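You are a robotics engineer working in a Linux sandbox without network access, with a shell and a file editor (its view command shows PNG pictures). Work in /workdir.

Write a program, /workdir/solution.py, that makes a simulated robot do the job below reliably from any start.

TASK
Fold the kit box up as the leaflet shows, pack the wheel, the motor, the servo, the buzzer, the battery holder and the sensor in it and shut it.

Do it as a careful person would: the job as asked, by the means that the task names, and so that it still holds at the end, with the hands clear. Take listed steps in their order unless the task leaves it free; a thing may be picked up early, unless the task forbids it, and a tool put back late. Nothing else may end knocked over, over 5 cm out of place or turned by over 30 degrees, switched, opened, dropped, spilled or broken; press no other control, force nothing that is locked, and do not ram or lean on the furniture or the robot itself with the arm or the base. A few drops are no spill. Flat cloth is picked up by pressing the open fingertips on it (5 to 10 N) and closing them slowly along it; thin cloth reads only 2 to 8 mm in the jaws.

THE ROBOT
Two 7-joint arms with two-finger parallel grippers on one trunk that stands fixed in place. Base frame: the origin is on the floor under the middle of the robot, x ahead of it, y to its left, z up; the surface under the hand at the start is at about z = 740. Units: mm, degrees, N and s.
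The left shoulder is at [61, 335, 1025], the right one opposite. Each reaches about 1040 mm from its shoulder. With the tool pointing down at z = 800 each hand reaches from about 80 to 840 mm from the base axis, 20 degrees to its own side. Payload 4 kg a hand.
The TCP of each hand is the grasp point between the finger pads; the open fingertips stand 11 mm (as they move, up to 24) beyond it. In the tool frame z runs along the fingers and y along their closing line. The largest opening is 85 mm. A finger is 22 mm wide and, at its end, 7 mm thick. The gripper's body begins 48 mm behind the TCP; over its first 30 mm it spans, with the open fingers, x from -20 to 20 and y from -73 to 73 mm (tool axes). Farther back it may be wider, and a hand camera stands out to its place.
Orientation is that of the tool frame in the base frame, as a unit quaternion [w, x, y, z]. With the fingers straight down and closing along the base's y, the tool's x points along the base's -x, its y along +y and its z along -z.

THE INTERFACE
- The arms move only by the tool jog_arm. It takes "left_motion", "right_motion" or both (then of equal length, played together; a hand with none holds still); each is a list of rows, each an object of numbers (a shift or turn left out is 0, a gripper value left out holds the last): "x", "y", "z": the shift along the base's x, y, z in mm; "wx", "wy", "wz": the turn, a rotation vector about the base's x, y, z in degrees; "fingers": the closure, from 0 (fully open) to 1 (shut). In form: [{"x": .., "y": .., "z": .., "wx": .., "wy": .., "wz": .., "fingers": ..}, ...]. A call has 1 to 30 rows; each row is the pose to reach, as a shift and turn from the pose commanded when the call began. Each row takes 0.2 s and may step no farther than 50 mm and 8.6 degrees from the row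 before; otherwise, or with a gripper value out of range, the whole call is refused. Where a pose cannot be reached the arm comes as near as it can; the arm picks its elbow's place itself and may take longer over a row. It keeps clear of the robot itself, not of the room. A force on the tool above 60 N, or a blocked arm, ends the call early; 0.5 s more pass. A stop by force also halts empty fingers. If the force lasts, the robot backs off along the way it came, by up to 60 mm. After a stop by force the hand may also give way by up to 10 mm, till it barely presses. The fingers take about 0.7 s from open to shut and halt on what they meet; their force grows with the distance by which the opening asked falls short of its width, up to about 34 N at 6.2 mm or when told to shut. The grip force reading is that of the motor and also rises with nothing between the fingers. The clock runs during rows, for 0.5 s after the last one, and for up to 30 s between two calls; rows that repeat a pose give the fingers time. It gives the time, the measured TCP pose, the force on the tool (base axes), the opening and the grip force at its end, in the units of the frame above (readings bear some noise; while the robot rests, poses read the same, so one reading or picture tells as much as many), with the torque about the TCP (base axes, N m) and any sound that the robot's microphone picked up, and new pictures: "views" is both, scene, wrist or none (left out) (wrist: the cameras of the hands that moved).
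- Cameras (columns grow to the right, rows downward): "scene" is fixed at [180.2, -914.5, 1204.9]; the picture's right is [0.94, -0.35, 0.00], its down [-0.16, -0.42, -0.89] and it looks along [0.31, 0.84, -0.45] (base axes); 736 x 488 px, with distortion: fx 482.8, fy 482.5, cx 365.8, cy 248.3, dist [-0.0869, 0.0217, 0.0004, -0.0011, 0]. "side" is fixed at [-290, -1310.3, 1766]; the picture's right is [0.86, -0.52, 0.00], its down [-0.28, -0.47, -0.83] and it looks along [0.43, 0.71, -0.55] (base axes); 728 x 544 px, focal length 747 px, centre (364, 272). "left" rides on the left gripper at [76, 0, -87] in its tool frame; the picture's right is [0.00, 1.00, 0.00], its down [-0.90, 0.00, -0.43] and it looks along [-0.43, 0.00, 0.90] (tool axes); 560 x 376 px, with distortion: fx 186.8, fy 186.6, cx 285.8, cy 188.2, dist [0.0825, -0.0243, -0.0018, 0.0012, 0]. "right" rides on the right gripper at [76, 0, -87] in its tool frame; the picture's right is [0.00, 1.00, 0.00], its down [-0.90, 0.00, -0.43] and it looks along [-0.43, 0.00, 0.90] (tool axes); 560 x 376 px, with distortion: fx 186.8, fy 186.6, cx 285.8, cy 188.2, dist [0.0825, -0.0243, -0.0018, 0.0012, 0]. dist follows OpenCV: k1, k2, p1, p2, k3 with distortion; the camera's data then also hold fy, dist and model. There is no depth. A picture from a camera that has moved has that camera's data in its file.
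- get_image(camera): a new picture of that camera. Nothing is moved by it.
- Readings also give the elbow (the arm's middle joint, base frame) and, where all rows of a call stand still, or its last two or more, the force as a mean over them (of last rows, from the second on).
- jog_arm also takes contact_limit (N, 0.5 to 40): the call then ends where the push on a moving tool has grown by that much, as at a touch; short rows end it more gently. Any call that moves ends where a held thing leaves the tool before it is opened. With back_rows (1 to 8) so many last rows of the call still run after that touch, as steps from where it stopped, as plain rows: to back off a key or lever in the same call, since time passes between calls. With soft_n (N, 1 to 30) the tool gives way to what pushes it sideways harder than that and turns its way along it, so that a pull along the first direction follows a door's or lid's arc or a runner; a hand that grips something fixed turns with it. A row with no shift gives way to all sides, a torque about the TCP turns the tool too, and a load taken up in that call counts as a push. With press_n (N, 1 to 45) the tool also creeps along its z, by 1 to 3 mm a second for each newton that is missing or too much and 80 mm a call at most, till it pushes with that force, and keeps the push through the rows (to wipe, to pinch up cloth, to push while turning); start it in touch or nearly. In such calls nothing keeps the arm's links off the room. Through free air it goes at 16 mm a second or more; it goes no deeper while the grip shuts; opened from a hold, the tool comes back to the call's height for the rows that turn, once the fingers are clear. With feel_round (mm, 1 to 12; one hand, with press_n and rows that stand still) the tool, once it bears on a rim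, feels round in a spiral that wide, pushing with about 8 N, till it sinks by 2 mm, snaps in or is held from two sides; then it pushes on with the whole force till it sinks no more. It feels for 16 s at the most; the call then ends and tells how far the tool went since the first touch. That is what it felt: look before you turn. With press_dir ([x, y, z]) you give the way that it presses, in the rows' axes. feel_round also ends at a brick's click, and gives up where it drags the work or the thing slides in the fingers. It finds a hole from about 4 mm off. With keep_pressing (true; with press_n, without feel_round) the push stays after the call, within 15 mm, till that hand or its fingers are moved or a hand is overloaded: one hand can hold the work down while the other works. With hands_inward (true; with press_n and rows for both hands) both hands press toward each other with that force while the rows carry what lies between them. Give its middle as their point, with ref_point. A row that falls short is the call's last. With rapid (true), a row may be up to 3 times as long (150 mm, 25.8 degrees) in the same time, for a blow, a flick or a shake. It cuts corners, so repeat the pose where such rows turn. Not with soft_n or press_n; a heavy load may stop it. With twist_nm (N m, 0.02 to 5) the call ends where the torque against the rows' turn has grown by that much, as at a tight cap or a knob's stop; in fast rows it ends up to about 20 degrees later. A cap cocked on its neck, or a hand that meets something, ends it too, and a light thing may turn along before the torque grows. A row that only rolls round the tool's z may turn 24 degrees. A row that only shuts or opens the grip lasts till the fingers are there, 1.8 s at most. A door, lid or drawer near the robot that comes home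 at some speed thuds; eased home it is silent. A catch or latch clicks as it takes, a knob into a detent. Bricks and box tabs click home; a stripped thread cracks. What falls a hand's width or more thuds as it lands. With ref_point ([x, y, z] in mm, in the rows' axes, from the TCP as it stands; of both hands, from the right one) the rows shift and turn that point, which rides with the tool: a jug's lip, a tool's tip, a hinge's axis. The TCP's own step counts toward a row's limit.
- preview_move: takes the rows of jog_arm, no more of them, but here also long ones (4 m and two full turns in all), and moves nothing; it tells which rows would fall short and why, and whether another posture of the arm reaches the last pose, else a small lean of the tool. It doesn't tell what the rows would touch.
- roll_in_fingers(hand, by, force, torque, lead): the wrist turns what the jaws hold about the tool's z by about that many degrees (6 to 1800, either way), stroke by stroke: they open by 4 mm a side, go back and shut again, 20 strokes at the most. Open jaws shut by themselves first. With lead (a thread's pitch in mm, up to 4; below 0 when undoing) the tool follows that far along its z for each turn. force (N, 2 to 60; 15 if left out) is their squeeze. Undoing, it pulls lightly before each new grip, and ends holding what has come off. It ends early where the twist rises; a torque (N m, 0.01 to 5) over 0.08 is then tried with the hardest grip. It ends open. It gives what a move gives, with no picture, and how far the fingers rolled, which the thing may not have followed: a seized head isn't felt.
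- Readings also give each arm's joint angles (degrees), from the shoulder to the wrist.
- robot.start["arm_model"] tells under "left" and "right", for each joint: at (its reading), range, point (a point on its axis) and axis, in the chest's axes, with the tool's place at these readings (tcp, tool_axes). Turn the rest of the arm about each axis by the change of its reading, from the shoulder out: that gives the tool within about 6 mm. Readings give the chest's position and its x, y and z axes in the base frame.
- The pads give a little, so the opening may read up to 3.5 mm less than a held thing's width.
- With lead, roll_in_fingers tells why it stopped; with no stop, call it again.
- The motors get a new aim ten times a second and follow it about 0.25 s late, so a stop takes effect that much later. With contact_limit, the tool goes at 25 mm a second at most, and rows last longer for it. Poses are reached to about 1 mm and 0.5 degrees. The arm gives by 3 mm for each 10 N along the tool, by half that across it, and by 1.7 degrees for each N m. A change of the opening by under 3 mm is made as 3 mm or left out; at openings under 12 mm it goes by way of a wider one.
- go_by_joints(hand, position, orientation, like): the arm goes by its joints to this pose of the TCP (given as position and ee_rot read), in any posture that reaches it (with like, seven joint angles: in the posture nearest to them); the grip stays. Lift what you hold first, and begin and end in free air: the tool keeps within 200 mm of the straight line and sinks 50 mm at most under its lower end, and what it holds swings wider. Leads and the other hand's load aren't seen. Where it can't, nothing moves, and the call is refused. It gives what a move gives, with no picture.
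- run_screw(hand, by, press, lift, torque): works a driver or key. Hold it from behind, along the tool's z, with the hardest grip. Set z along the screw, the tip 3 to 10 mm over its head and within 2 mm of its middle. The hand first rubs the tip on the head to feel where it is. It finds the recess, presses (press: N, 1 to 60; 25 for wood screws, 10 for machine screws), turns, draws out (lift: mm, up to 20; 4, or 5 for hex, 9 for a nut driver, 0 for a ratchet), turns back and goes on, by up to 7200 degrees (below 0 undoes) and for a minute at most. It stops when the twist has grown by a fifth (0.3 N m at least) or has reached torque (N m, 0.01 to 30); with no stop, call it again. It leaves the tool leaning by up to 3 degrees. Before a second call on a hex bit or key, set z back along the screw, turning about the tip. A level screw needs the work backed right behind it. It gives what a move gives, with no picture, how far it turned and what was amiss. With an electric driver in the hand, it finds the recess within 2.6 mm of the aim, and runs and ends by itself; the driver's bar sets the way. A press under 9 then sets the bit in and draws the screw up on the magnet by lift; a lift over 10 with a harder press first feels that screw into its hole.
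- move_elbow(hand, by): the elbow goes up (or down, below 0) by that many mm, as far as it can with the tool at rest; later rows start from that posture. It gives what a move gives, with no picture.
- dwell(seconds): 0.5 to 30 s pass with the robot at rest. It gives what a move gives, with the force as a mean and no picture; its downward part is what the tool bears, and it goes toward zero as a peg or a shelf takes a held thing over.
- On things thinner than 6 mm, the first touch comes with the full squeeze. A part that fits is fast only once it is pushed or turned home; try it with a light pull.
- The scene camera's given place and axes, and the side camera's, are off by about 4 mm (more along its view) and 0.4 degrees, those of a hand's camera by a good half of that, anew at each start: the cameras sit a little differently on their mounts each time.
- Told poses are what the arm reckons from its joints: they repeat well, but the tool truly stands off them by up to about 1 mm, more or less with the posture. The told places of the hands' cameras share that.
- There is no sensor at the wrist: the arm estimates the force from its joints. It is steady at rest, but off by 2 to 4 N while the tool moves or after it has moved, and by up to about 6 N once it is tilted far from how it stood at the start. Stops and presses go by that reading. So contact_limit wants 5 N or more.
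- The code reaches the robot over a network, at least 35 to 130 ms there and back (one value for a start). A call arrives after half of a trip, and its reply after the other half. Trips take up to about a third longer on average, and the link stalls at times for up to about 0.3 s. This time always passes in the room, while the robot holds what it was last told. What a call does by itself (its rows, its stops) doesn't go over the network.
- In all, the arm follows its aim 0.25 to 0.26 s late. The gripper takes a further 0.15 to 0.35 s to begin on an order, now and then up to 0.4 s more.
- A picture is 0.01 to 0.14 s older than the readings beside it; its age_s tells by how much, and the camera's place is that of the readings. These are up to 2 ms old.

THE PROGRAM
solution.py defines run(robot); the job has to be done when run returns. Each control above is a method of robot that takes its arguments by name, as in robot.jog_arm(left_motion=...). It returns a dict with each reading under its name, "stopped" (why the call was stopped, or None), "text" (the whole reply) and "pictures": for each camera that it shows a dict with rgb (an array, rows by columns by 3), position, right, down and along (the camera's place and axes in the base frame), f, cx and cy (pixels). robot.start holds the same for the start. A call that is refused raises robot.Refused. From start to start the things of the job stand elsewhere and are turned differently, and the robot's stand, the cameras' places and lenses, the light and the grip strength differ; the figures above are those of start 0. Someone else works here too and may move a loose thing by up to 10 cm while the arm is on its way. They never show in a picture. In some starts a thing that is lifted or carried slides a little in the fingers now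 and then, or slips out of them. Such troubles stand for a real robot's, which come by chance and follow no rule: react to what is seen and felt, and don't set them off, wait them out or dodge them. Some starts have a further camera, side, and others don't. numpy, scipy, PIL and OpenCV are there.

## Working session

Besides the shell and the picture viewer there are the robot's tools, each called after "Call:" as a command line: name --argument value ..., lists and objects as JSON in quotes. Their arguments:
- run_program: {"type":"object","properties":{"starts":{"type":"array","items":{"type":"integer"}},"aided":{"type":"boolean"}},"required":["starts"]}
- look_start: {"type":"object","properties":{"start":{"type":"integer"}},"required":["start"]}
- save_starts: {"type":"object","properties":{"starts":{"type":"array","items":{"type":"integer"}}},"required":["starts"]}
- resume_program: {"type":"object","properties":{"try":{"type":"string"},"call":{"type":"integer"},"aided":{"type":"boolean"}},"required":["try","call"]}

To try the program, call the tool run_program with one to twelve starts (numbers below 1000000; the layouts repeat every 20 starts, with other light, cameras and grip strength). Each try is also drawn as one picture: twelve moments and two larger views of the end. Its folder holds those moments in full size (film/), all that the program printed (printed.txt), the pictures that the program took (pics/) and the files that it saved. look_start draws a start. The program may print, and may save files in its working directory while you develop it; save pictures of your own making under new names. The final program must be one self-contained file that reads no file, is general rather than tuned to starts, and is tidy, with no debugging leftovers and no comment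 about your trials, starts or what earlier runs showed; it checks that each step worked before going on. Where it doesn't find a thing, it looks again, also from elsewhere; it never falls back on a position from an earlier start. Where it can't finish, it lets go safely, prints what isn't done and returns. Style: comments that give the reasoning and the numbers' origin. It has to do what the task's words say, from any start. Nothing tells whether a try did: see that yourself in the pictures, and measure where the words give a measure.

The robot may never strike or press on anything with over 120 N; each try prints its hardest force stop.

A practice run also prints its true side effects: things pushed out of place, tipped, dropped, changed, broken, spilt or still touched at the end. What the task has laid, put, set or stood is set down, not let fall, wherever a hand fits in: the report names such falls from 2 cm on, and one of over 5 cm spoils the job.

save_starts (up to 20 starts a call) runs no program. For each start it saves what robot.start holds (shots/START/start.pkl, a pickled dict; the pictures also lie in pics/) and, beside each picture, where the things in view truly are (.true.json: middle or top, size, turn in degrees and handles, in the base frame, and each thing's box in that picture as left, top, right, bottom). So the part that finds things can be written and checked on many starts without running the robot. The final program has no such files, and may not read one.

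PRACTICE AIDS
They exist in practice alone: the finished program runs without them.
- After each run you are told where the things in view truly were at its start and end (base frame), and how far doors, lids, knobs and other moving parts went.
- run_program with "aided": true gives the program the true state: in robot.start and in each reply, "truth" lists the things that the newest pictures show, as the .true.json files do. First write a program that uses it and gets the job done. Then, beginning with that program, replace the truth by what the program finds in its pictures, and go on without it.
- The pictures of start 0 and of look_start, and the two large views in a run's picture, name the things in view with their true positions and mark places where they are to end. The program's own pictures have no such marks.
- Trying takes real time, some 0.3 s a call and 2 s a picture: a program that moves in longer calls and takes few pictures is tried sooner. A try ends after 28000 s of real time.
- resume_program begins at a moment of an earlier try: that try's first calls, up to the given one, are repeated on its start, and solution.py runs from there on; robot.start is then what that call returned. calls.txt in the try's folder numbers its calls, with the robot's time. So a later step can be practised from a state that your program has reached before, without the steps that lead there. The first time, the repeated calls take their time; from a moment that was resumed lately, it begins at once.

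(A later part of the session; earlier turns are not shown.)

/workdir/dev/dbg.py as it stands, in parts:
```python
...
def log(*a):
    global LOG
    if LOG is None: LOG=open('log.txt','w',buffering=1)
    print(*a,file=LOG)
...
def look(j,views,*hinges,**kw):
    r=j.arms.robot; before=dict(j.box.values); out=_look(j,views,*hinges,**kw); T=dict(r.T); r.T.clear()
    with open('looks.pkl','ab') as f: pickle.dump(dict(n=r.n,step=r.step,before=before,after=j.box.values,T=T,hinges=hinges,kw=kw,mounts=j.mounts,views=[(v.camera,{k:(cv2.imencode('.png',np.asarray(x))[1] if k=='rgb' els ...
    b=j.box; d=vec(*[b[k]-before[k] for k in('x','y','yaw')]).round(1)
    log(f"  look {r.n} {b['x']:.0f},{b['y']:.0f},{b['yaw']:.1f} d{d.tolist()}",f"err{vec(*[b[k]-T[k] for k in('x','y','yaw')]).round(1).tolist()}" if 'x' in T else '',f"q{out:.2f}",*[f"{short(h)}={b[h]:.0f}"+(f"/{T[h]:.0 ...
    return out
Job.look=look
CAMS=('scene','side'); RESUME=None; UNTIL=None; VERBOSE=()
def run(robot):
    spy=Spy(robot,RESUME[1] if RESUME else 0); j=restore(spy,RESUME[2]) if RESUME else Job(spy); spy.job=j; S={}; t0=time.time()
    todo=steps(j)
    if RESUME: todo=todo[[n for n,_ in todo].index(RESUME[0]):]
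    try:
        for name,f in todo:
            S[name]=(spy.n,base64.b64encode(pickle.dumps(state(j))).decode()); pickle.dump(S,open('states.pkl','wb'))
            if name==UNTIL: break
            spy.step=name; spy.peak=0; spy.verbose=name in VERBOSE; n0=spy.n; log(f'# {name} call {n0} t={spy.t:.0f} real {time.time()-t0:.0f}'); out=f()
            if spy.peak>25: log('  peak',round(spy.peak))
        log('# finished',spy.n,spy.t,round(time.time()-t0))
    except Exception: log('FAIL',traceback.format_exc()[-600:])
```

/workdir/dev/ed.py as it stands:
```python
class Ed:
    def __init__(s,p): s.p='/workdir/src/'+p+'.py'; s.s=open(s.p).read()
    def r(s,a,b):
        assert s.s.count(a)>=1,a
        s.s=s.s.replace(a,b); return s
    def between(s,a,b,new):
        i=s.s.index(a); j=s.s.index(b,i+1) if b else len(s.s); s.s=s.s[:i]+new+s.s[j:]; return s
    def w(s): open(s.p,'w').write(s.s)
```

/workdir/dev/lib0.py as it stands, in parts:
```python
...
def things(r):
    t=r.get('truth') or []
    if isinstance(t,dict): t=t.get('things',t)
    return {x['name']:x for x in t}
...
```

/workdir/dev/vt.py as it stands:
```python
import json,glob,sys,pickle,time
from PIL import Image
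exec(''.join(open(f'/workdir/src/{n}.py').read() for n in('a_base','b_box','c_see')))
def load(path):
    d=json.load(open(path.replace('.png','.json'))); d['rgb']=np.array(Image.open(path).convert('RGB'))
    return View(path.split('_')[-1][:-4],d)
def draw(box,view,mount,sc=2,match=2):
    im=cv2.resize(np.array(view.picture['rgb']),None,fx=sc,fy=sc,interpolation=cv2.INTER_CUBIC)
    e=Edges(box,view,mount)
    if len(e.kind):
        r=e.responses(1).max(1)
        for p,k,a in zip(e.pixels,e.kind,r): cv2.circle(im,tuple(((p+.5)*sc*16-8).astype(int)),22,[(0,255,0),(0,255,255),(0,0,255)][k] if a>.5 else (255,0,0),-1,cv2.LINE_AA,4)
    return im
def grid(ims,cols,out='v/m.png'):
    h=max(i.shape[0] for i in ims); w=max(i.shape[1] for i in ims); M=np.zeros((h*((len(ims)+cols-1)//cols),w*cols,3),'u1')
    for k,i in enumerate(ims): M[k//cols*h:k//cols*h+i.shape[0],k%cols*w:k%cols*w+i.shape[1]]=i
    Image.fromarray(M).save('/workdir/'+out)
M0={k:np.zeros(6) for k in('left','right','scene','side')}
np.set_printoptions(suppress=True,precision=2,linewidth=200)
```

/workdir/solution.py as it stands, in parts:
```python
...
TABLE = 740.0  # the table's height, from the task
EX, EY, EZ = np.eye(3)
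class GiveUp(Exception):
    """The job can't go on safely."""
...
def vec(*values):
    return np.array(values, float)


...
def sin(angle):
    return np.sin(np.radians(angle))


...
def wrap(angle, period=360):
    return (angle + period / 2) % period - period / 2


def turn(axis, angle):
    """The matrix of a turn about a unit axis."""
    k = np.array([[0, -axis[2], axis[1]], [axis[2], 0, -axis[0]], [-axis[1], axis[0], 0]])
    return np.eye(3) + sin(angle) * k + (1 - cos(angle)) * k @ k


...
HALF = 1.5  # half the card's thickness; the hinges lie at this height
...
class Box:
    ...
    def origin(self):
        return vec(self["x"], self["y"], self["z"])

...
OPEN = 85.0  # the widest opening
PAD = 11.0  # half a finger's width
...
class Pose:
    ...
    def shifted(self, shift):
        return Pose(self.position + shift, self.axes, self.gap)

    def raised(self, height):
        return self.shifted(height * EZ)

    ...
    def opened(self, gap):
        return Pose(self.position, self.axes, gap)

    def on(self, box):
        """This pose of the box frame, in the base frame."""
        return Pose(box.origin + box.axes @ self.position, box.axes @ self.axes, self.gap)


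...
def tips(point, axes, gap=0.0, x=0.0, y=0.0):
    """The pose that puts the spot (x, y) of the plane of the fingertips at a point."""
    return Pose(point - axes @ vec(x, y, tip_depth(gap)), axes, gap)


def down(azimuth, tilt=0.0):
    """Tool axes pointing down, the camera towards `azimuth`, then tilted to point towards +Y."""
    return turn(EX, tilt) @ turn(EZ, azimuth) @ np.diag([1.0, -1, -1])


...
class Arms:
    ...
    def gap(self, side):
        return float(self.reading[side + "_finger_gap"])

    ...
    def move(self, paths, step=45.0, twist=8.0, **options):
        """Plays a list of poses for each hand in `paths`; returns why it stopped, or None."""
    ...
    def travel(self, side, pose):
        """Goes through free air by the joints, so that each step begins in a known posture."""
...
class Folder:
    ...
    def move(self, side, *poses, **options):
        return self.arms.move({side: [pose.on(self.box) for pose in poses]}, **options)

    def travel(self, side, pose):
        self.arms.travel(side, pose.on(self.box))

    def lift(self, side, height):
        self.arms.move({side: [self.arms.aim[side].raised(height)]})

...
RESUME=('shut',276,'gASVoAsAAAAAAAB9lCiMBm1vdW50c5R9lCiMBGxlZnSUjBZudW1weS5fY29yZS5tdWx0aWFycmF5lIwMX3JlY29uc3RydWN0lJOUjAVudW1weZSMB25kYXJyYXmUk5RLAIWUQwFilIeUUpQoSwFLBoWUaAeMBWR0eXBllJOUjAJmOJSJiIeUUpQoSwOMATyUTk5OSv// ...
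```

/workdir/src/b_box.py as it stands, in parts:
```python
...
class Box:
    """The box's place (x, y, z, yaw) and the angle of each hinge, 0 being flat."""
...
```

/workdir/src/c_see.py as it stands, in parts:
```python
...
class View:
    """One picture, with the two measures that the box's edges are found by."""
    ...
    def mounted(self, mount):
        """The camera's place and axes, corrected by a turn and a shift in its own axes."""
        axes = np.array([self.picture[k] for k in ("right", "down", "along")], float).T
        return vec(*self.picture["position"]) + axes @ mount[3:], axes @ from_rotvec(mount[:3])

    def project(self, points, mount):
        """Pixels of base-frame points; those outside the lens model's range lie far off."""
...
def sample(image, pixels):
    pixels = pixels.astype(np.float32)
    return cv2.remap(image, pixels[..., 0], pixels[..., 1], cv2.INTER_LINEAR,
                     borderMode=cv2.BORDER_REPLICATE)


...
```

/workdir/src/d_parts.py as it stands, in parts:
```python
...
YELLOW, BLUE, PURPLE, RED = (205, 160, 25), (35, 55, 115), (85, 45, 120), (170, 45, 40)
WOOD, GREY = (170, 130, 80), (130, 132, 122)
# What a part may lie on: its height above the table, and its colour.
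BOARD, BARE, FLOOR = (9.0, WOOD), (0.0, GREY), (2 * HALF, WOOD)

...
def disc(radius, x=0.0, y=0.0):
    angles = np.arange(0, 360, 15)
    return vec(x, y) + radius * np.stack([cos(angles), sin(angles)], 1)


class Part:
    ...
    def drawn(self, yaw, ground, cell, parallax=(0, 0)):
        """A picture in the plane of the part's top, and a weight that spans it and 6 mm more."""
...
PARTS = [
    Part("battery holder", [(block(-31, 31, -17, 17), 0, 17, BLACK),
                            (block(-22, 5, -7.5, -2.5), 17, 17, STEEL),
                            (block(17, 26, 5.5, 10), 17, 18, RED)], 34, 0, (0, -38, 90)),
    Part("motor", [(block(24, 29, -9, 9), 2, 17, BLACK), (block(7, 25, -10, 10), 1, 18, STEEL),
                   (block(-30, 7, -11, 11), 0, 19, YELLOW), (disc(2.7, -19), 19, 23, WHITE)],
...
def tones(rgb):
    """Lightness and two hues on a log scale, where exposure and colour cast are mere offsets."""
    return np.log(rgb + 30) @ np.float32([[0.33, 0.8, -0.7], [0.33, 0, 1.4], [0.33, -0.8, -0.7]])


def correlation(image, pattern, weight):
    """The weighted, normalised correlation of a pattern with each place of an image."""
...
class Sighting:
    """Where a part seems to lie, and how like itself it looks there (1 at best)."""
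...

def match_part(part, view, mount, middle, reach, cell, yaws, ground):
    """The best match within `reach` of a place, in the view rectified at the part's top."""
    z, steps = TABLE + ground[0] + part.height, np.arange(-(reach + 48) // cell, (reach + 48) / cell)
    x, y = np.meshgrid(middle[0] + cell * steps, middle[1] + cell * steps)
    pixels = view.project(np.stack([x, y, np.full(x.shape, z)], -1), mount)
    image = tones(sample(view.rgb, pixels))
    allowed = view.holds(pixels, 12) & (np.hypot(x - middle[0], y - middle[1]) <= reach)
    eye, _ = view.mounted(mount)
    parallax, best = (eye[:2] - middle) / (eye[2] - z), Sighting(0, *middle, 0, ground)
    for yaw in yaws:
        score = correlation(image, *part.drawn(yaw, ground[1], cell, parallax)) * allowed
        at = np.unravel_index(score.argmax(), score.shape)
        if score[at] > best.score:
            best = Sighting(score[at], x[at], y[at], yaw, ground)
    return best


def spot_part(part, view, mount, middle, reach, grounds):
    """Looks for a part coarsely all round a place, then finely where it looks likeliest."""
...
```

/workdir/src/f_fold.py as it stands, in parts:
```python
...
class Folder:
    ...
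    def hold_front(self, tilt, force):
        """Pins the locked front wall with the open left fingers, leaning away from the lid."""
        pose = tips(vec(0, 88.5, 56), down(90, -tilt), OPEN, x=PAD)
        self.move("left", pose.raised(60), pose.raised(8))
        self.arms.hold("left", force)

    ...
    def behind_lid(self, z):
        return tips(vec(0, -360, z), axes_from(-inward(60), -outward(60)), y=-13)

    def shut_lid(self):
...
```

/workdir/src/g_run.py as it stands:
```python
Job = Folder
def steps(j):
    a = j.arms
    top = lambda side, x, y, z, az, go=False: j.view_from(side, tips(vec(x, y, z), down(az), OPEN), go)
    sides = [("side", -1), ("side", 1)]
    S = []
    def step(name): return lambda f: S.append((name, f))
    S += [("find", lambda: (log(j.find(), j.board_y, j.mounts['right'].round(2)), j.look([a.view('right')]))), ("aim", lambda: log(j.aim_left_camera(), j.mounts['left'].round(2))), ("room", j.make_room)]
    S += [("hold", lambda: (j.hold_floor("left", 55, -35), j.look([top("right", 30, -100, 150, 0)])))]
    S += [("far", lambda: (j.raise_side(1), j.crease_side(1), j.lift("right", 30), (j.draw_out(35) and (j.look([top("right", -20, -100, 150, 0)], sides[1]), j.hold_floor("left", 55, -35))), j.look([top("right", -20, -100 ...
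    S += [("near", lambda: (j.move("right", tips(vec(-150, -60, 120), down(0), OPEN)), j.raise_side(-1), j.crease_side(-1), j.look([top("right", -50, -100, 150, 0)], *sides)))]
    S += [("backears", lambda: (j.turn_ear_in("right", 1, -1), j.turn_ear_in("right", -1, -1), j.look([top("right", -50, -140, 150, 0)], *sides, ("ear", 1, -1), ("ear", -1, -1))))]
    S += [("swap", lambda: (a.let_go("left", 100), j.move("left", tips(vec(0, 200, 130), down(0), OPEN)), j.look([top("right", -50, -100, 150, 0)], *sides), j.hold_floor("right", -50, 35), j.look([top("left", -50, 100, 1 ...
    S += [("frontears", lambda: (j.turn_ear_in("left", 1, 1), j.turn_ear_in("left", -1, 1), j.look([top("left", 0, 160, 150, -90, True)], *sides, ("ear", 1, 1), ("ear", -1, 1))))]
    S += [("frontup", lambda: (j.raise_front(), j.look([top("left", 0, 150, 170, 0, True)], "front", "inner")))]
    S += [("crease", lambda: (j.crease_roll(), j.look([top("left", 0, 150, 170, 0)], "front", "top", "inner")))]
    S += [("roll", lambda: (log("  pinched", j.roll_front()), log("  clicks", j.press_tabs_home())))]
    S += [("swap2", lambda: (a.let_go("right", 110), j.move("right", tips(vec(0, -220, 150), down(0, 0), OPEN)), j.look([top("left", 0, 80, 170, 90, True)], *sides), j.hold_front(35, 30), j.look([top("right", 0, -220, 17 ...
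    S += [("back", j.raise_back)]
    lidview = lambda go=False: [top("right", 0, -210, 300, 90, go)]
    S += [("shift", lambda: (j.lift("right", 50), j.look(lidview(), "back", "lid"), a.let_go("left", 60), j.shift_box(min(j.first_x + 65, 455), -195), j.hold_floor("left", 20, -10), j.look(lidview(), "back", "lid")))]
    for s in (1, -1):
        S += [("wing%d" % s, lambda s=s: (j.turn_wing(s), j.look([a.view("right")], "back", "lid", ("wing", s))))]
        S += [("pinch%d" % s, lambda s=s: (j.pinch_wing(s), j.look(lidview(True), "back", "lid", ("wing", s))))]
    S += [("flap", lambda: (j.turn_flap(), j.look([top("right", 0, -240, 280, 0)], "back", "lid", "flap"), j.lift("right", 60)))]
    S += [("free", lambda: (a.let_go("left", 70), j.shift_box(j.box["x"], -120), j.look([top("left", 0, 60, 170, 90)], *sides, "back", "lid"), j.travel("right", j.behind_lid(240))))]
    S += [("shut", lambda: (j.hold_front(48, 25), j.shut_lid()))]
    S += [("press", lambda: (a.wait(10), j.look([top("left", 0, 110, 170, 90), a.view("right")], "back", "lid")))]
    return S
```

```bash
cd /workdir; cat > src/f_pack.py <<'E'
# ---------------------------------------------------------------------------- packing

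LIKE_ENOUGH = 0.55  # a part scores 0.6 to 0.9; other things score less, bar other parts


class Packer(Folder):
    """Packs the parts with the left hand, on whose side they lie."""

    def view_of(self, place, azimuth, height):
        """A picture with the place in its middle: the camera looks back at the tool's axis."""
        pose = tips(vec(*place, TABLE + height), down(azimuth), OPEN)
        self.arms.travel("left", pose)
        return self.arms.view("left")

    def recognise(self, part, view, middle, reach, grounds):
        """The part's sighting near a place, unless it is faint or another part fits it better."""
        mount = self.mounts["left"]
        seen = spot_part(part, view, mount, middle, reach, grounds)
        rivals = (spot_part(other, view, mount, seen.place, 10, [seen.ground])
                  for other in PARTS if other is not part)
        if seen.score > LIKE_ENOUGH and all(rival.score < seen.score for rival in rivals):
            return seen
        return None

    def search(self, part):
        """Looks over the table on the left of the box, from one place after another."""
        for x, y, azimuth in ((20, 400, 0), (140, 360, -90), (-80, 360, -90), (0, 180, 0),
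                              (0, 520, 0), (0, 0, 0)):
            place = self.box.origin[:2] + vec(x, y)
            seen = self.recognise(part, self.view_of(place, azimuth, 220), place, 280, [BOARD, BARE])
            if seen:
                return seen
        raise GiveUp(f"the {part.name} isn't to be seen")

    def grips(self, part, seen):
        """The poses to take a part and to set it down in, as upright as the arm allows."""
        def grip(place, yaw, flip, height, lean, roll):
            # The fingertips stay 2.5 mm off the ground, however the tool leans.
            spot = vec(*place, height + 2.5 + PAD * abs(sin(lean)) + part.width / 2 * abs(sin(roll)))
            axes = down(yaw + flip) @ turn(EY, lean) @ turn(EX, roll)
            return tips(spot + part.grip * turn(EZ, yaw) @ EX, axes, part.width)

        def rating(pair):
            (a, room_a), (b, room_b) = map(self.arms.kinematics["left"].posture, pair)
            # The wrist can't pass its end, so the turn on the way has to be the short one.
            return min(room_a, room_b, 15) - 0.02 * abs(a[6] - b[6]) - 100 * (abs(a[6] - b[6]) > 150)
        x, y, yaw = part.slot
        for lean, roll in ((0, 0), (8, 0), (-8, 0), (0, 6), (0, -6), (16, 0), (-16, 0), (0, 12), (0, -12)):
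            pairs = [(grip(seen.place, seen.yaw, flip, TABLE + seen.ground[0], lean, roll),
                      grip((x, y), yaw + way, flip, 2 * HALF, lean, 0).on(self.box))
                     for flip in (0, 180) for way in (0, 180)]
            best = max(pairs, key=rating)
            if rating(best) > 0:
                return best
        raise GiveUp(f"the {part.name} is out of reach")

    def pick_up(self, part, seen):
        """Returns the pose to set the part down in, or None if it isn't in the fingers."""
        arms = self.arms
        take, _ = self.grips(part, seen)
        arms.travel("left", take.opened(OPEN).raised(55))
        # It may have been moved meanwhile, and from here it is seen much better.
        seen = self.recognise(part, arms.view("left"), seen.place, 25, [BOARD, BARE, FLOOR])
        if not seen:
            return None
        again, put = self.grips(part, seen)
        take = again
        wide = take.opened(part.width + 20)
        arms.travel("left", wide.raised(40))
        if arms.move({"left": [wide]}, step=5, contact_limit=8):
            arms.move({"left": [wide.raised(60)]})
            return None
        arms.move({"left": [take.opened(0)]})
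        arms.move({"left": [take.opened(0).raised(35)]}, step=12)
        return put if self.holds(part) else None

    def holds(self, part):
        return abs(self.arms.gap("left") - part.width + 2) < 6

    def put_in(self, part, put):
        """Carries the part low up to the box, lifts it over the wall and sets it down."""
        arms, put = self.arms, put.opened(0)
        before = put.shifted(self.box.origin + self.box.axes @ vec(0, 150, 0) - put.position)
        before.position[2] = arms.aim["left"].position[2]
        for pose in (before, before.raised(30), put.raised(68)):
            arms.move({"left": [pose]}, step=30)
            if not self.holds(part):
                return
        arms.move({"left": [put.raised(-4)]}, step=4, contact_limit=6)
        free = arms.aim["left"].opened(arms.gap("left") + 10)
        arms.move({"left": [free]})
        arms.move({"left": [free.raised(20), free.raised(80)]}, step=20)

    def lies_packed(self, part):
        view = self.view_of(self.box.origin[:2] + vec(0, 40), 90, 130)
        self.look([view])
        return self.recognise(part, view, self.box.origin[:2], 100, [FLOOR])

    def pack(self, part):
        for _ in range(4):
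            put = self.pick_up(part, self.search(part))
            if put:
                self.put_in(part, put)
            self.lift("left", 60)
            if self.lies_packed(part):
                return
        raise GiveUp(f"the {part.name} isn't packed")


E
python3 - <<'E'
s=open('src/g_run.py').read()
s=s.replace('Job = Folder','Job = Packer').replace('    S += [("shut"','''    S += [("pack-" + p.name[:3], lambda p=p: j.pack(p)) for p in PARTS]
    S += [("shut"''')
open('src/g_run.py','w').write(s)
s=open('dev/dbg.py').read()
s=s.replace('Job.look=look\n','''Job.look=look
_rec=Job.recognise
def recognise(j,part,view,middle,reach,grounds):
    r=j.arms.robot; t0=time.time(); s=_rec(j,part,view,middle,reach,grounds); t=r.things.get(part.name)
    with open('parts.pkl','ab') as f: pickle.dump(dict(n=r.n,name=part.name,middle=middle,reach=reach,grounds=grounds,things=dict(r.things),mount=j.mounts['left'],pic={k:(cv2.imencode('.png',np.asarray(x))[1] if k=='rgb' else x) for k,x in view.picture.items()}),f)
    e=''
    if t and s: e=f"err{((s.place-t['centre'][:2])@turn(EZ,t['yaw'])[:2,:2]).round(1).tolist()},{wrap(s.yaw-t['yaw'],180):.0f} z{t['foot_top_z'][0]-TABLE:.0f} tilt{t['tilt']}"
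    if s and grounds==[FLOOR]: e+=f" in box {((s.place-j.box.origin[:2])@j.box.axes[:2,:2]).round().tolist()}"
    log(f"  see {r.n} {part.name[:3]} r{reach}",f"{s.score:.2f} {s.place.round().tolist()} g{s.ground[0]:.0f}" if s else f'NONE {t}',e)
    return s
Job.recognise=recognise
_holds=Job.holds
def holds(j,part):
    g=j.arms.gap('left')
    if abs(g-j.__dict__.get('_g',0))>.5: log(f"  gap {j.arms.robot.n} {g}")
    j._g=g; return _holds(j,part)
Job.holds=holds
''').replace("if RESUME: todo=todo[[n for n,_ in todo].index(RESUME[0]):]","if RESUME: todo=todo[[n for n,_ in todo].index(FROM or RESUME[0]):]").replace("RESUME=None;","FROM=None; RESUME=None;")
open('dev/dbg.py','w').write(s)
E
./mkd "" "" 054_start18 shut; echo "FROM='pack-bat'" >> solution.py
```

```text
resume at call 276
```

Call:
resume_program --try "054_start18" --call 276 --aided true

```text
start 18: the program ran to its end; ended at 1003 s after 144 calls; force stops 0; side effects: none; picture: runs/056_start18/film.png
truly, at the start (base frame, mm): kit box middle [376.0, -79.0, 741.0], turned -179.0 degrees; wheel middle [543.0, 255.0, 758.0], turned -131.0 degrees; kit box inside top [376.0, -81.0, 743.0], turned -179.0 degrees; motor middle [473.0, 314.0, 760.0], turned -39.0 degrees; servo middle [421.0, 254.0, 759.0], turned -44.0 degrees; buzzer middle [488.0, 192.0, 758.0], turned -46.0 degrees; battery holder middle [401.0, 377.0, 758.0], turned -43.0 degrees; sensor middle [348.0, 317.0, 758.0], turned -38.0 degrees; kit box front wall middle [374.0, 39.0, 741.0], turned to -0.0 degrees (shut 90.0, open 0.0); kit box wall top middle [374.0, 69.0, 741.0], turned to -0.0 degrees (shut 90.0, open 0.0); kit box inner wall middle [373.0, 98.0, 741.0], turned to -0.0 degrees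 (shut 90.0, open 0.0); kit box left side middle [499.0, -77.0, 741.0], turned to 0.0 degrees (shut 90.0, open 0.0); kit box right side middle [253.0, -81.0, 741.0], turned to 0.0 degrees (shut 90.0, open 0.0); kit box left front ear middle [497.0, 40.0, 741.0], turned to -0.0 degrees (shut 90.0, open 0.0); kit box right front ear middle [251.0, 37.0, 741.0], turned to -0.0 degrees (shut 90.0, open 0.0); kit box back wall middle [378.0, -197.0, 741.0], turned to -0.0 degrees (shut 90.0, open 0.0)
truly, at the end (base frame, mm): kit box middle [442.0, -118.0, 741.0], turned -179.0 degrees; wheel middle [391.0, -142.0, 752.0], turned 98.0 degrees; kit box inside top [442.0, -120.0, 743.0], turned -179.0 degrees; motor middle [443.0, -77.0, 754.0], turned -89.0 degrees; servo middle [500.0, -144.0, 753.0], turned 3.0 degrees; buzzer middle [397.0, -68.0, 752.0], turned -88.0 degrees; battery holder middle [442.0, -161.0, 752.0], turned -90.0 degrees; sensor middle [488.0, -70.0, 752.0], turned -89.0 degrees; kit box lid flap middle [445.0, -380.0, 899.0], turned to 59.3 degrees (shut 90.0, open 0.0); kit box wall top middle [441.0, -30.0, 794.0], turned to 91.6 degrees (shut 90.0, open 0.0); kit box inner wall middle [441.0, -34.0, 768.0], turned to 87.7 degrees (shut 90.0, open 0.0); kit box front wall middle [441.0, -26.0, 768.0], turned to 89.5 degrees (shut 90.0, open 0.0); kit box right side middle [345.0, -119.0, 768.0], turned to 89.5 degrees (shut 90.0, open 0.0); kit box left side middle [538.0, -117.0, 768.0], turned to 89.8 degrees (shut 90.0, open 0.0); kit box left front ear middle [508.0, -29.0, 768.0], turned to 89.6 degrees (shut 90.0, open 0.0); kit box right back ear middle [375.0, -210.0, 768.0], turned to 85.3 degrees (shut 90.0, open 0.0)
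truly, parts that move: kit box front wall turns from 90 (shut) to 0 (open) degrees: -0 at the start, -0 to 89.5 on the way, 89.5 at the end; kit box wall top turns from 90 (shut) to 0 (open) degrees: -0 at the start, -0 to 91.6 on the way, 91.6 at the end; kit box inner wall turns from 90 (shut) to 0 (open) degrees: -0 at the start, -0 to 87.7 on the way, 87.7 at the end; kit box left side turns from 90 (shut) to 0 (open) degrees: 0 at the start, 0 to 89.9 on the way, 89.8 at the end; kit box right side turns from 90 (shut) to 0 (open) degrees: 0 at the start, 0 to 89.5 on the way, 89.5 at the end; kit box left front ear turns from 90 (shut) to 0 (open) degrees: -0 at the start, -0 to 89.6 on the way, 89.6 at the end; kit box right front ear turns from 90 (shut) to 0 (open) degrees: -0 at the start, -0 to -0 on the way, -0 at the end; kit box back wall turns from 90 (shut) to 0 (open) degrees: -0 at the start, -0 to 18.4 on the way, 18.3 at the end
```

```bash
cd /workdir; ./lg 170
```

```text
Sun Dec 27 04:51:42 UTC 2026
=== runs/056_start18
# pack-bat call 276 t=0 real 0
  see 279 bat r280 0.85 [400.0, 379.0] g9 err[-1.8, 0.4],1 z9 tilt0
  see 282 bat r25 0.88 [397.0, 380.0] g3 err[-4.7, -0.2],1 z9 tilt0
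  gap 287 34.0
  look 297 440,-119,0.6 d[-0.6, -0.0, 0.1] err[-1.6, -1.5, -0.4] q0.90 (lid 26) (flap 59) (ear+- 85)
  see 297 bat r100 0.74 [439.0, -165.0] g3 err[4.0, -2.6],3 z3 tilt0 in box [-1.0, -45.0]
# pack-mot call 297 t=646 real 54
  see 300 mot r280 0.88 [473.0, 314.0] g9 err[-0.1, -0.0],0 z9 tilt0
  see 303 mot r25 0.82 [476.0, 311.0] g3 err[4.2, -0.4],1 z9 tilt0
  gap 308 21.9
  STOP 312 stopped in row 19 (left hand): the force on the tool changed by as much as was asked; the commanded pose now l
  look 318 440,-119,0.7 d[-0.1, 0.0, 0.1] err[-1.7, -1.5, -0.3] q0.92 (flap 59) (ear+- 85)
  see 318 mot r100 0.74 [442.0, -78.0] g3 err[0.8, -1.2],-2 z3 tilt0 in box [2.0, 42.0]
# pack-buz call 318 t=705 real 105
  see 321 buz r280 0.75 [488.0, 190.0] g9 err[1.4, -1.5],-1 z9 tilt0
  see 324 buz r25 0.71 [490.0, 188.0] g3 err[3.8, -1.2],-2 z9 tilt0
  gap 329 29.9
  STOP 333 stopped in row 19 (left hand): the force on the tool changed by as much as was asked; the commanded pose now l
  look 339 440,-120,0.6 d[0.0, -0.1, -0.0] err[-1.6, -1.6, -0.4] q0.89 (flap 59)
  see 339 buz r100 0.73 [397.0, -70.0] g3 err[1.6, -0.2],1 z3 tilt0 in box [-43.0, 50.0]
# pack-sen call 339 t=764 real 157
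  see 342 sen r280 0.78 [346.0, 317.0] g9 err[-2.0, -1.0],1 z9 tilt0
  see 345 sen r25 0.72 [351.0, 315.0] g3 err[3.7, -0.2],-1 z9 tilt0
  gap 350 21.9
  look 360 441,-119,0.6 d[0.2, 0.3, 0.0] err[-1.5, -1.4, -0.4] q0.92 (flap 59) (ear+- 85)
  see 360 sen r100 0.63 [488.0, -71.0] g3 err[1.4, -0.4],2 z3 tilt0 in box [48.0, 47.0]
# pack-whe call 360 t=826 real 212
  see 363 whe r280 0.81 [544.0, 255.0] g9 err[0.5, -0.0],87 z9 tilt0
  see 366 whe r25 0.77 [545.0, 252.0] g3 err[1.4, 2.7],83 z9 tilt0
  gap 371 49.6
  look 381 440,-119,0.6 d[-0.1, -0.0, 0.0] err[-1.5, -1.4, -0.4] q0.91 (flap 59) (ear+- 85)
  see 381 whe r100 0.69 [390.0, -143.0] g3 err[-1.3, 0.7],34 z3 tilt0 in box [-50.0, -23.0]
# pack-ser call 381 t=890 real 260
  see 384 ser r280 0.86 [420.0, 255.0] g9 err[-0.1, -0.6],1 z9 tilt0
  see 387 ser r25 0.89 [418.0, 257.0] g3 err[-3.1, -0.6],-1 z9 tilt0
  gap 392 42.3
  look 402 441,-119,0.6 d[0.2, 0.0, -0.0] err[-1.4, -1.4, -0.4] q0.91 (flap 59) (ear+- 85)
  see 402 ser r100 NONE {'name': 'servo', 'centre': [500.0, -144.0, 753.0], 'size': [54.0, 42.0, 20.0], 'yaw': 3.0, 'tilt': 0, 'foot_top_z': [743.0, 763.0]} 
  see 405 ser r280 NONE {'name': 'servo', 'centre': [500.0, -144.0, 753.0], 'size': [54.0, 42.0, 20.0], 'yaw': 3.0, 'tilt': 0, 'foot_top_z': [743.0, 763.0]} 
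  see 408 ser r280 NONE {'name': 'servo', 'centre': [500.0, -144.0, 753.0], 'size': [54.0, 42.0, 20.0], 'yaw': 3.0, 'tilt': 0, 'foot_top_z': [743.0, 763.0]} 
  see 411 ser r280 NONE {'name': 'servo', 'centre': [500.0, -144.0, 753.0], 'size': [54.0, 42.0, 20.0], 'yaw': 3.0, 'tilt': 0, 'foot_top_z': [743.0, 763.0]} 
  see 414 ser r280 NONE {'name': 'servo', 'centre': [500.0, -144.0, 753.0], 'size': [54.0, 42.0, 20.0], 'yaw': 3.0, 'tilt': 0, 'foot_top_z': [743.0, 763.0]} 
  see 417 ser r280 NONE {'name': 'servo', 'centre': [500.0, -144.0, 753.0], 'size': [54.0, 42.0, 20.0], 'yaw': 3.0, 'tilt': 0, 'foot_top_z': [743.0, 763.0]} 
  see 420 ser r280 NONE {'name': 'servo', 'centre': [500.0, -144.0, 753.0], 'size': [54.0, 42.0, 20.0], 'yaw': 3.0, 'tilt': 0, 'foot_top_z': [743.0, 763.0]} 
FAIL ()
                                                                                                                                              ~^^
  File "solution.py", line 1346, in <lambda>
    S += [("pack-" + p.name[:3], lambda p=p: j.pack(p)) for p in PARTS]
                                             ~~~~~~^^^
  File "solution.py", line 1311, in pack
    put = self.pick_up(part, self.search(part))
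                             ~~~~~~~~~~~^^^^^^
  File "solution.py", line 1243, in search
    raise GiveUp(f"the {part.name} isn't to be seen")
<run_path>.GiveUp: the servo isn't to be seen
```

```bash
cd /workdir; cat > dev/pk.py <<'E'
exec(open('/workdir/dev/vt.py').read()); exec(open('/workdir/src/d_parts.py').read())
PN={p.name:p for p in PARTS}
def sights(run):
    L=[]
    with open(f'/workdir/runs/{run}/parts.pkl','rb') as f:
        while True:
            try: d=pickle.load(f)
            except EOFError: return L
            d['V']=View('left',{**d['pic'],'rgb':cv2.imdecode(d['pic']['rgb'],1)}); L.append(d)
if __name__=='__main__' and len(sys.argv)>2 and sys.argv[0].endswith('pk.py'):
    grid([d['V'].picture['rgb'] for d in sights(sys.argv[1]) if str(d['n']) in sys.argv[2:]],2)
E
python3 dev/pk.py 056_start18 384 387 402 345; python3 - <<'E'
exec(open('/workdir/dev/pk.py').read())
for d in sights('056_start18'):
    if d['reach']==25:
        p=PN[d['name']]; t=d['things'][p.name]
        print(p.name,[round(float(match_part(p,d['V'],d['mount'],vec(*t['centre'][:2]),9,.6,t['yaw']+np.arange(-2,3),(z,WOOD)).score),2) for z in(-3,0,3,6,9,12)])
E
```

```text
battery holder [0.88, 0.9, 0.9, 0.87, 0.86, 0.83]
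motor [0.8, 0.81, 0.82, 0.81, 0.8, 0.78]
buzzer [0.71, 0.71, 0.71, 0.71, 0.7, 0.68]
sensor [0.72, 0.73, 0.72, 0.71, 0.68, 0.66]
wheel [0.69, 0.74, 0.77, 0.78, 0.76, 0.72]
servo [0.88, 0.89, 0.89, 0.88, 0.87, 0.86]
```

View /workdir/v/m.png

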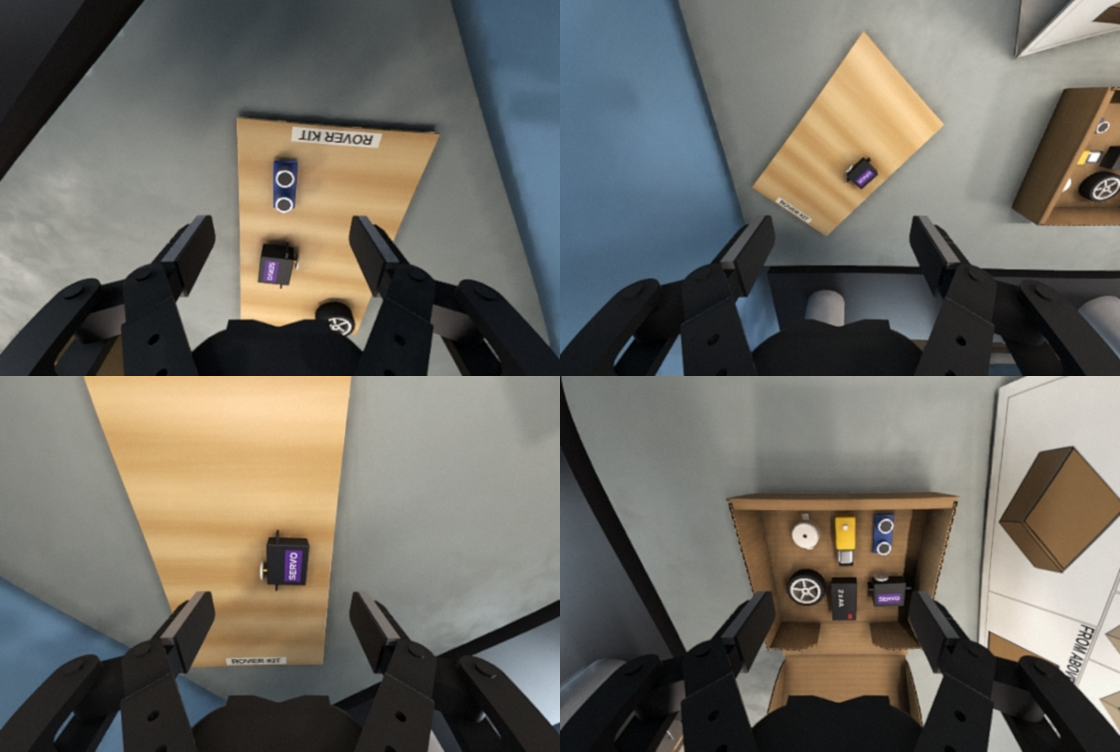

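```bash
cd /workdir; python3 - <<'E'
import sys; sys.path.insert(0,'dev')
from ed import Ed
Ed('d_parts').r('''WOOD, GREY = (170, 130, 80), (130, 132, 122)''','''WOOD, GREY, CARD = (170, 130, 80), (130, 132, 122), (130, 95, 55)''').r('(2 * HALF, WOOD)','(2 * HALF, CARD)').between('def match_part(',None,'''def match_part(part, view, mount, middle, reach, cell, yaws, ground, count=1):
    """The best matches within `reach` of a place, in the view rectified at the part's top."""
    z, steps = TABLE + ground[0] + part.height, np.arange(-(reach + 48) // cell, (reach + 48) / cell)
    x, y = np.meshgrid(middle[0] + cell * steps, middle[1] + cell * steps)
    pixels = view.project(np.stack([x, y, np.full(x.shape, z)], -1), mount)
    image = tones(sample(view.rgb, pixels))
    eye, _ = view.mounted(mount)
    parallax = (eye[:2] - middle) / (eye[2] - z)
    scores = np.array([correlation(image, *part.drawn(yaw, ground[1], cell, parallax)) for yaw in yaws])
    best = scores.max(0) * view.holds(pixels, 12) * (np.hypot(x - middle[0], y - middle[1]) <= reach)
    found = []
    for _ in range(count):
        at = np.unravel_index(best.argmax(), best.shape)
        found.append(Sighting(best[at], x[at], y[at], yaws[scores[:, at[0], at[1]].argmax()], ground))
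        best[np.hypot(x - x[at], y - y[at]) < 25] = 0
    return found


def ground_under(place, view, mount, box):
    """Outside the box, a part that has brown all round it lies on the board."""
    if (abs((place - box.origin[:2]) @ box.axes[:2, :2]) < 90).all():
        return FLOOR
    ring = np.c_[disc(34, *place), np.full(24, TABLE)]
    return BOARD if np.median(sample(view.brown, view.project(ring, mount)[None])) > 0.08 else BARE


def spot_part(part, view, mount, middle, reach, box, count=1):
    """Looks for a part coarsely all round a place, then finely where it looks likeliest."""
    found = []
    for seen in match_part(part, view, mount, middle, reach, 2.5, range(0, 360, 15),
                           ground_under(middle, view, mount, box), count):
        ground = ground_under(seen.place, view, mount, box)
        # The ends of most parts look alike from afar, so both ways round are tried again.
        yaws = [seen.yaw + half + step for half in (0, 180) for step in range(-15, 16, 5)]
        seen, = match_part(part, view, mount, seen.place, 9, 1.2, yaws, ground)
        found += match_part(part, view, mount, seen.place, 2, 0.7, seen.yaw + np.arange(-3, 4), ground)
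    return sorted(found, key=lambda seen: -seen.score)
''').w()
Ed('f_pack').between('    def recognise(','    def search(','''    def recognise(self, part, view, middle, reach):
        """The part's best sighting near a place, leaving out what another part fits better."""
        mount = self.mounts["left"]
        for seen in spot_part(part, view, mount, middle, reach, self.box, 3 if reach > 50 else 1):
            rivals = (spot_part(other, view, mount, seen.place, 10, self.box)[0]
                      for other in PARTS if other is not part)
            if seen.score > LIKE_ENOUGH and all(rival.score < seen.score for rival in rivals):
                return seen
        return None

''').r(', [BOARD, BARE])',')').r(', [BOARD, BARE, FLOOR])',')').r(', [FLOOR])',')').r('vec(0, 40), 90, 130)','vec(0, -35), 90, 150)').w()
s=open('dev/dbg.py').read()
s=s.replace(',reach,grounds)',',reach)').replace('grounds=grounds,','box=j.box.values,').replace('grounds==[FLOOR]','s.ground==FLOOR')
open('dev/dbg.py','w').write(s)
Ed('g_run').r(', j.travel("right", j.behind_lid(240))))]','))]').r('(j.hold_front(48, 25), j.shut_lid())','(j.look([top("left", 0, 60, 170, 90, True)], "back", "lid"), j.hold_front(48, 25), j.travel("right", j.behind_lid(240)), j.shut_lid())').r('j.lift("right", 60)))]','j.travel("right", j.behind_lid(240))))]').w()
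E
python3 - <<'E'
exec(open('/workdir/dev/pk.py').read())
b=Box(440,-119,.6)
for d in sights('056_start18')[:18]:
    p=PN[d['name']]; t=d['things'][p.name]; t0=time.time()
    S=spot_part(p,d['V'],d['mount'],d['middle'],d['reach'],b,3 if d['reach']>50 else 1)
    print(p.name[:3],d['reach'],[(round(float(s.score),2),round(float(np.linalg.norm(s.place-t['centre'][:2])),1),s.ground[0]) for s in S],round(time.time()-t0,1))
E
./mkd
```

```text
bat 280 [(0.86, 2.1, 9.0), (0.57, 126.9, 9.0), (0.56, 293.8, 0.0)] 2.1
bat 25 [(0.85, 1.8, 9.0)] 0.4
bat 100 [(0.75, 4.1, 3.0), (0.53, 126.6, 9.0), (0.42, 109.5, 9.0)] 1.1
mot 280 [(0.89, 0.2, 9.0), (0.57, 24.3, 9.0), (0.47, 117.3, 9.0)] 2.0
mot 25 [(0.8, 0.6, 9.0)] 0.4
mot 100 [(0.8, 1.3, 3.0), (0.63, 23.3, 3.0), (0.29, 128.1, 3.0)] 1.2
buz 280 [(0.76, 2.2, 9.0), (0.42, 354.9, 0.0), (0.38, 93.1, 9.0)] 2.4
buz 25 [(0.7, 1.6, 9.0)] 0.4
buz 100 [(0.75, 2.4, 3.0), (0.33, 101.1, 3.0), (0.21, 103.7, 3.0)] 1.2
sen 280 [(0.79, 2.4, 9.0), (0.41, 91.5, 9.0), (0.26, 186.9, 9.0)] 2.0
sen 25 [(0.69, 0.9, 9.0)] 0.4
sen 100 [(0.68, 2.1, 3.0), (0.26, 120.9, 3.0), (0.25, 59.5, 3.0)] 1.2
whe 280 [(0.81, 0.3, 9.0), (0.37, 134.2, 9.0), (0.06, 371.0, 0.0)] 2.1
whe 25 [(0.77, 1.1, 9.0)] 0.5
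whe 100 [(0.76, 1.3, 3.0), (0.51, 71.7, 3.0), (0.36, 46.7, 3.0)] 1.2
ser 280 [(0.86, 0.8, 9.0), (0.21, 245.0, 0.0), (0.18, 235.4, 0.0)] 2.1
ser 25 [(0.87, 1.1, 9.0)] 0.5
ser 100 [(0.55, 58.6, 3.0), (0.48, 79.3, 3.0), (0.46, 11.5, 3.0)] 1.3
```

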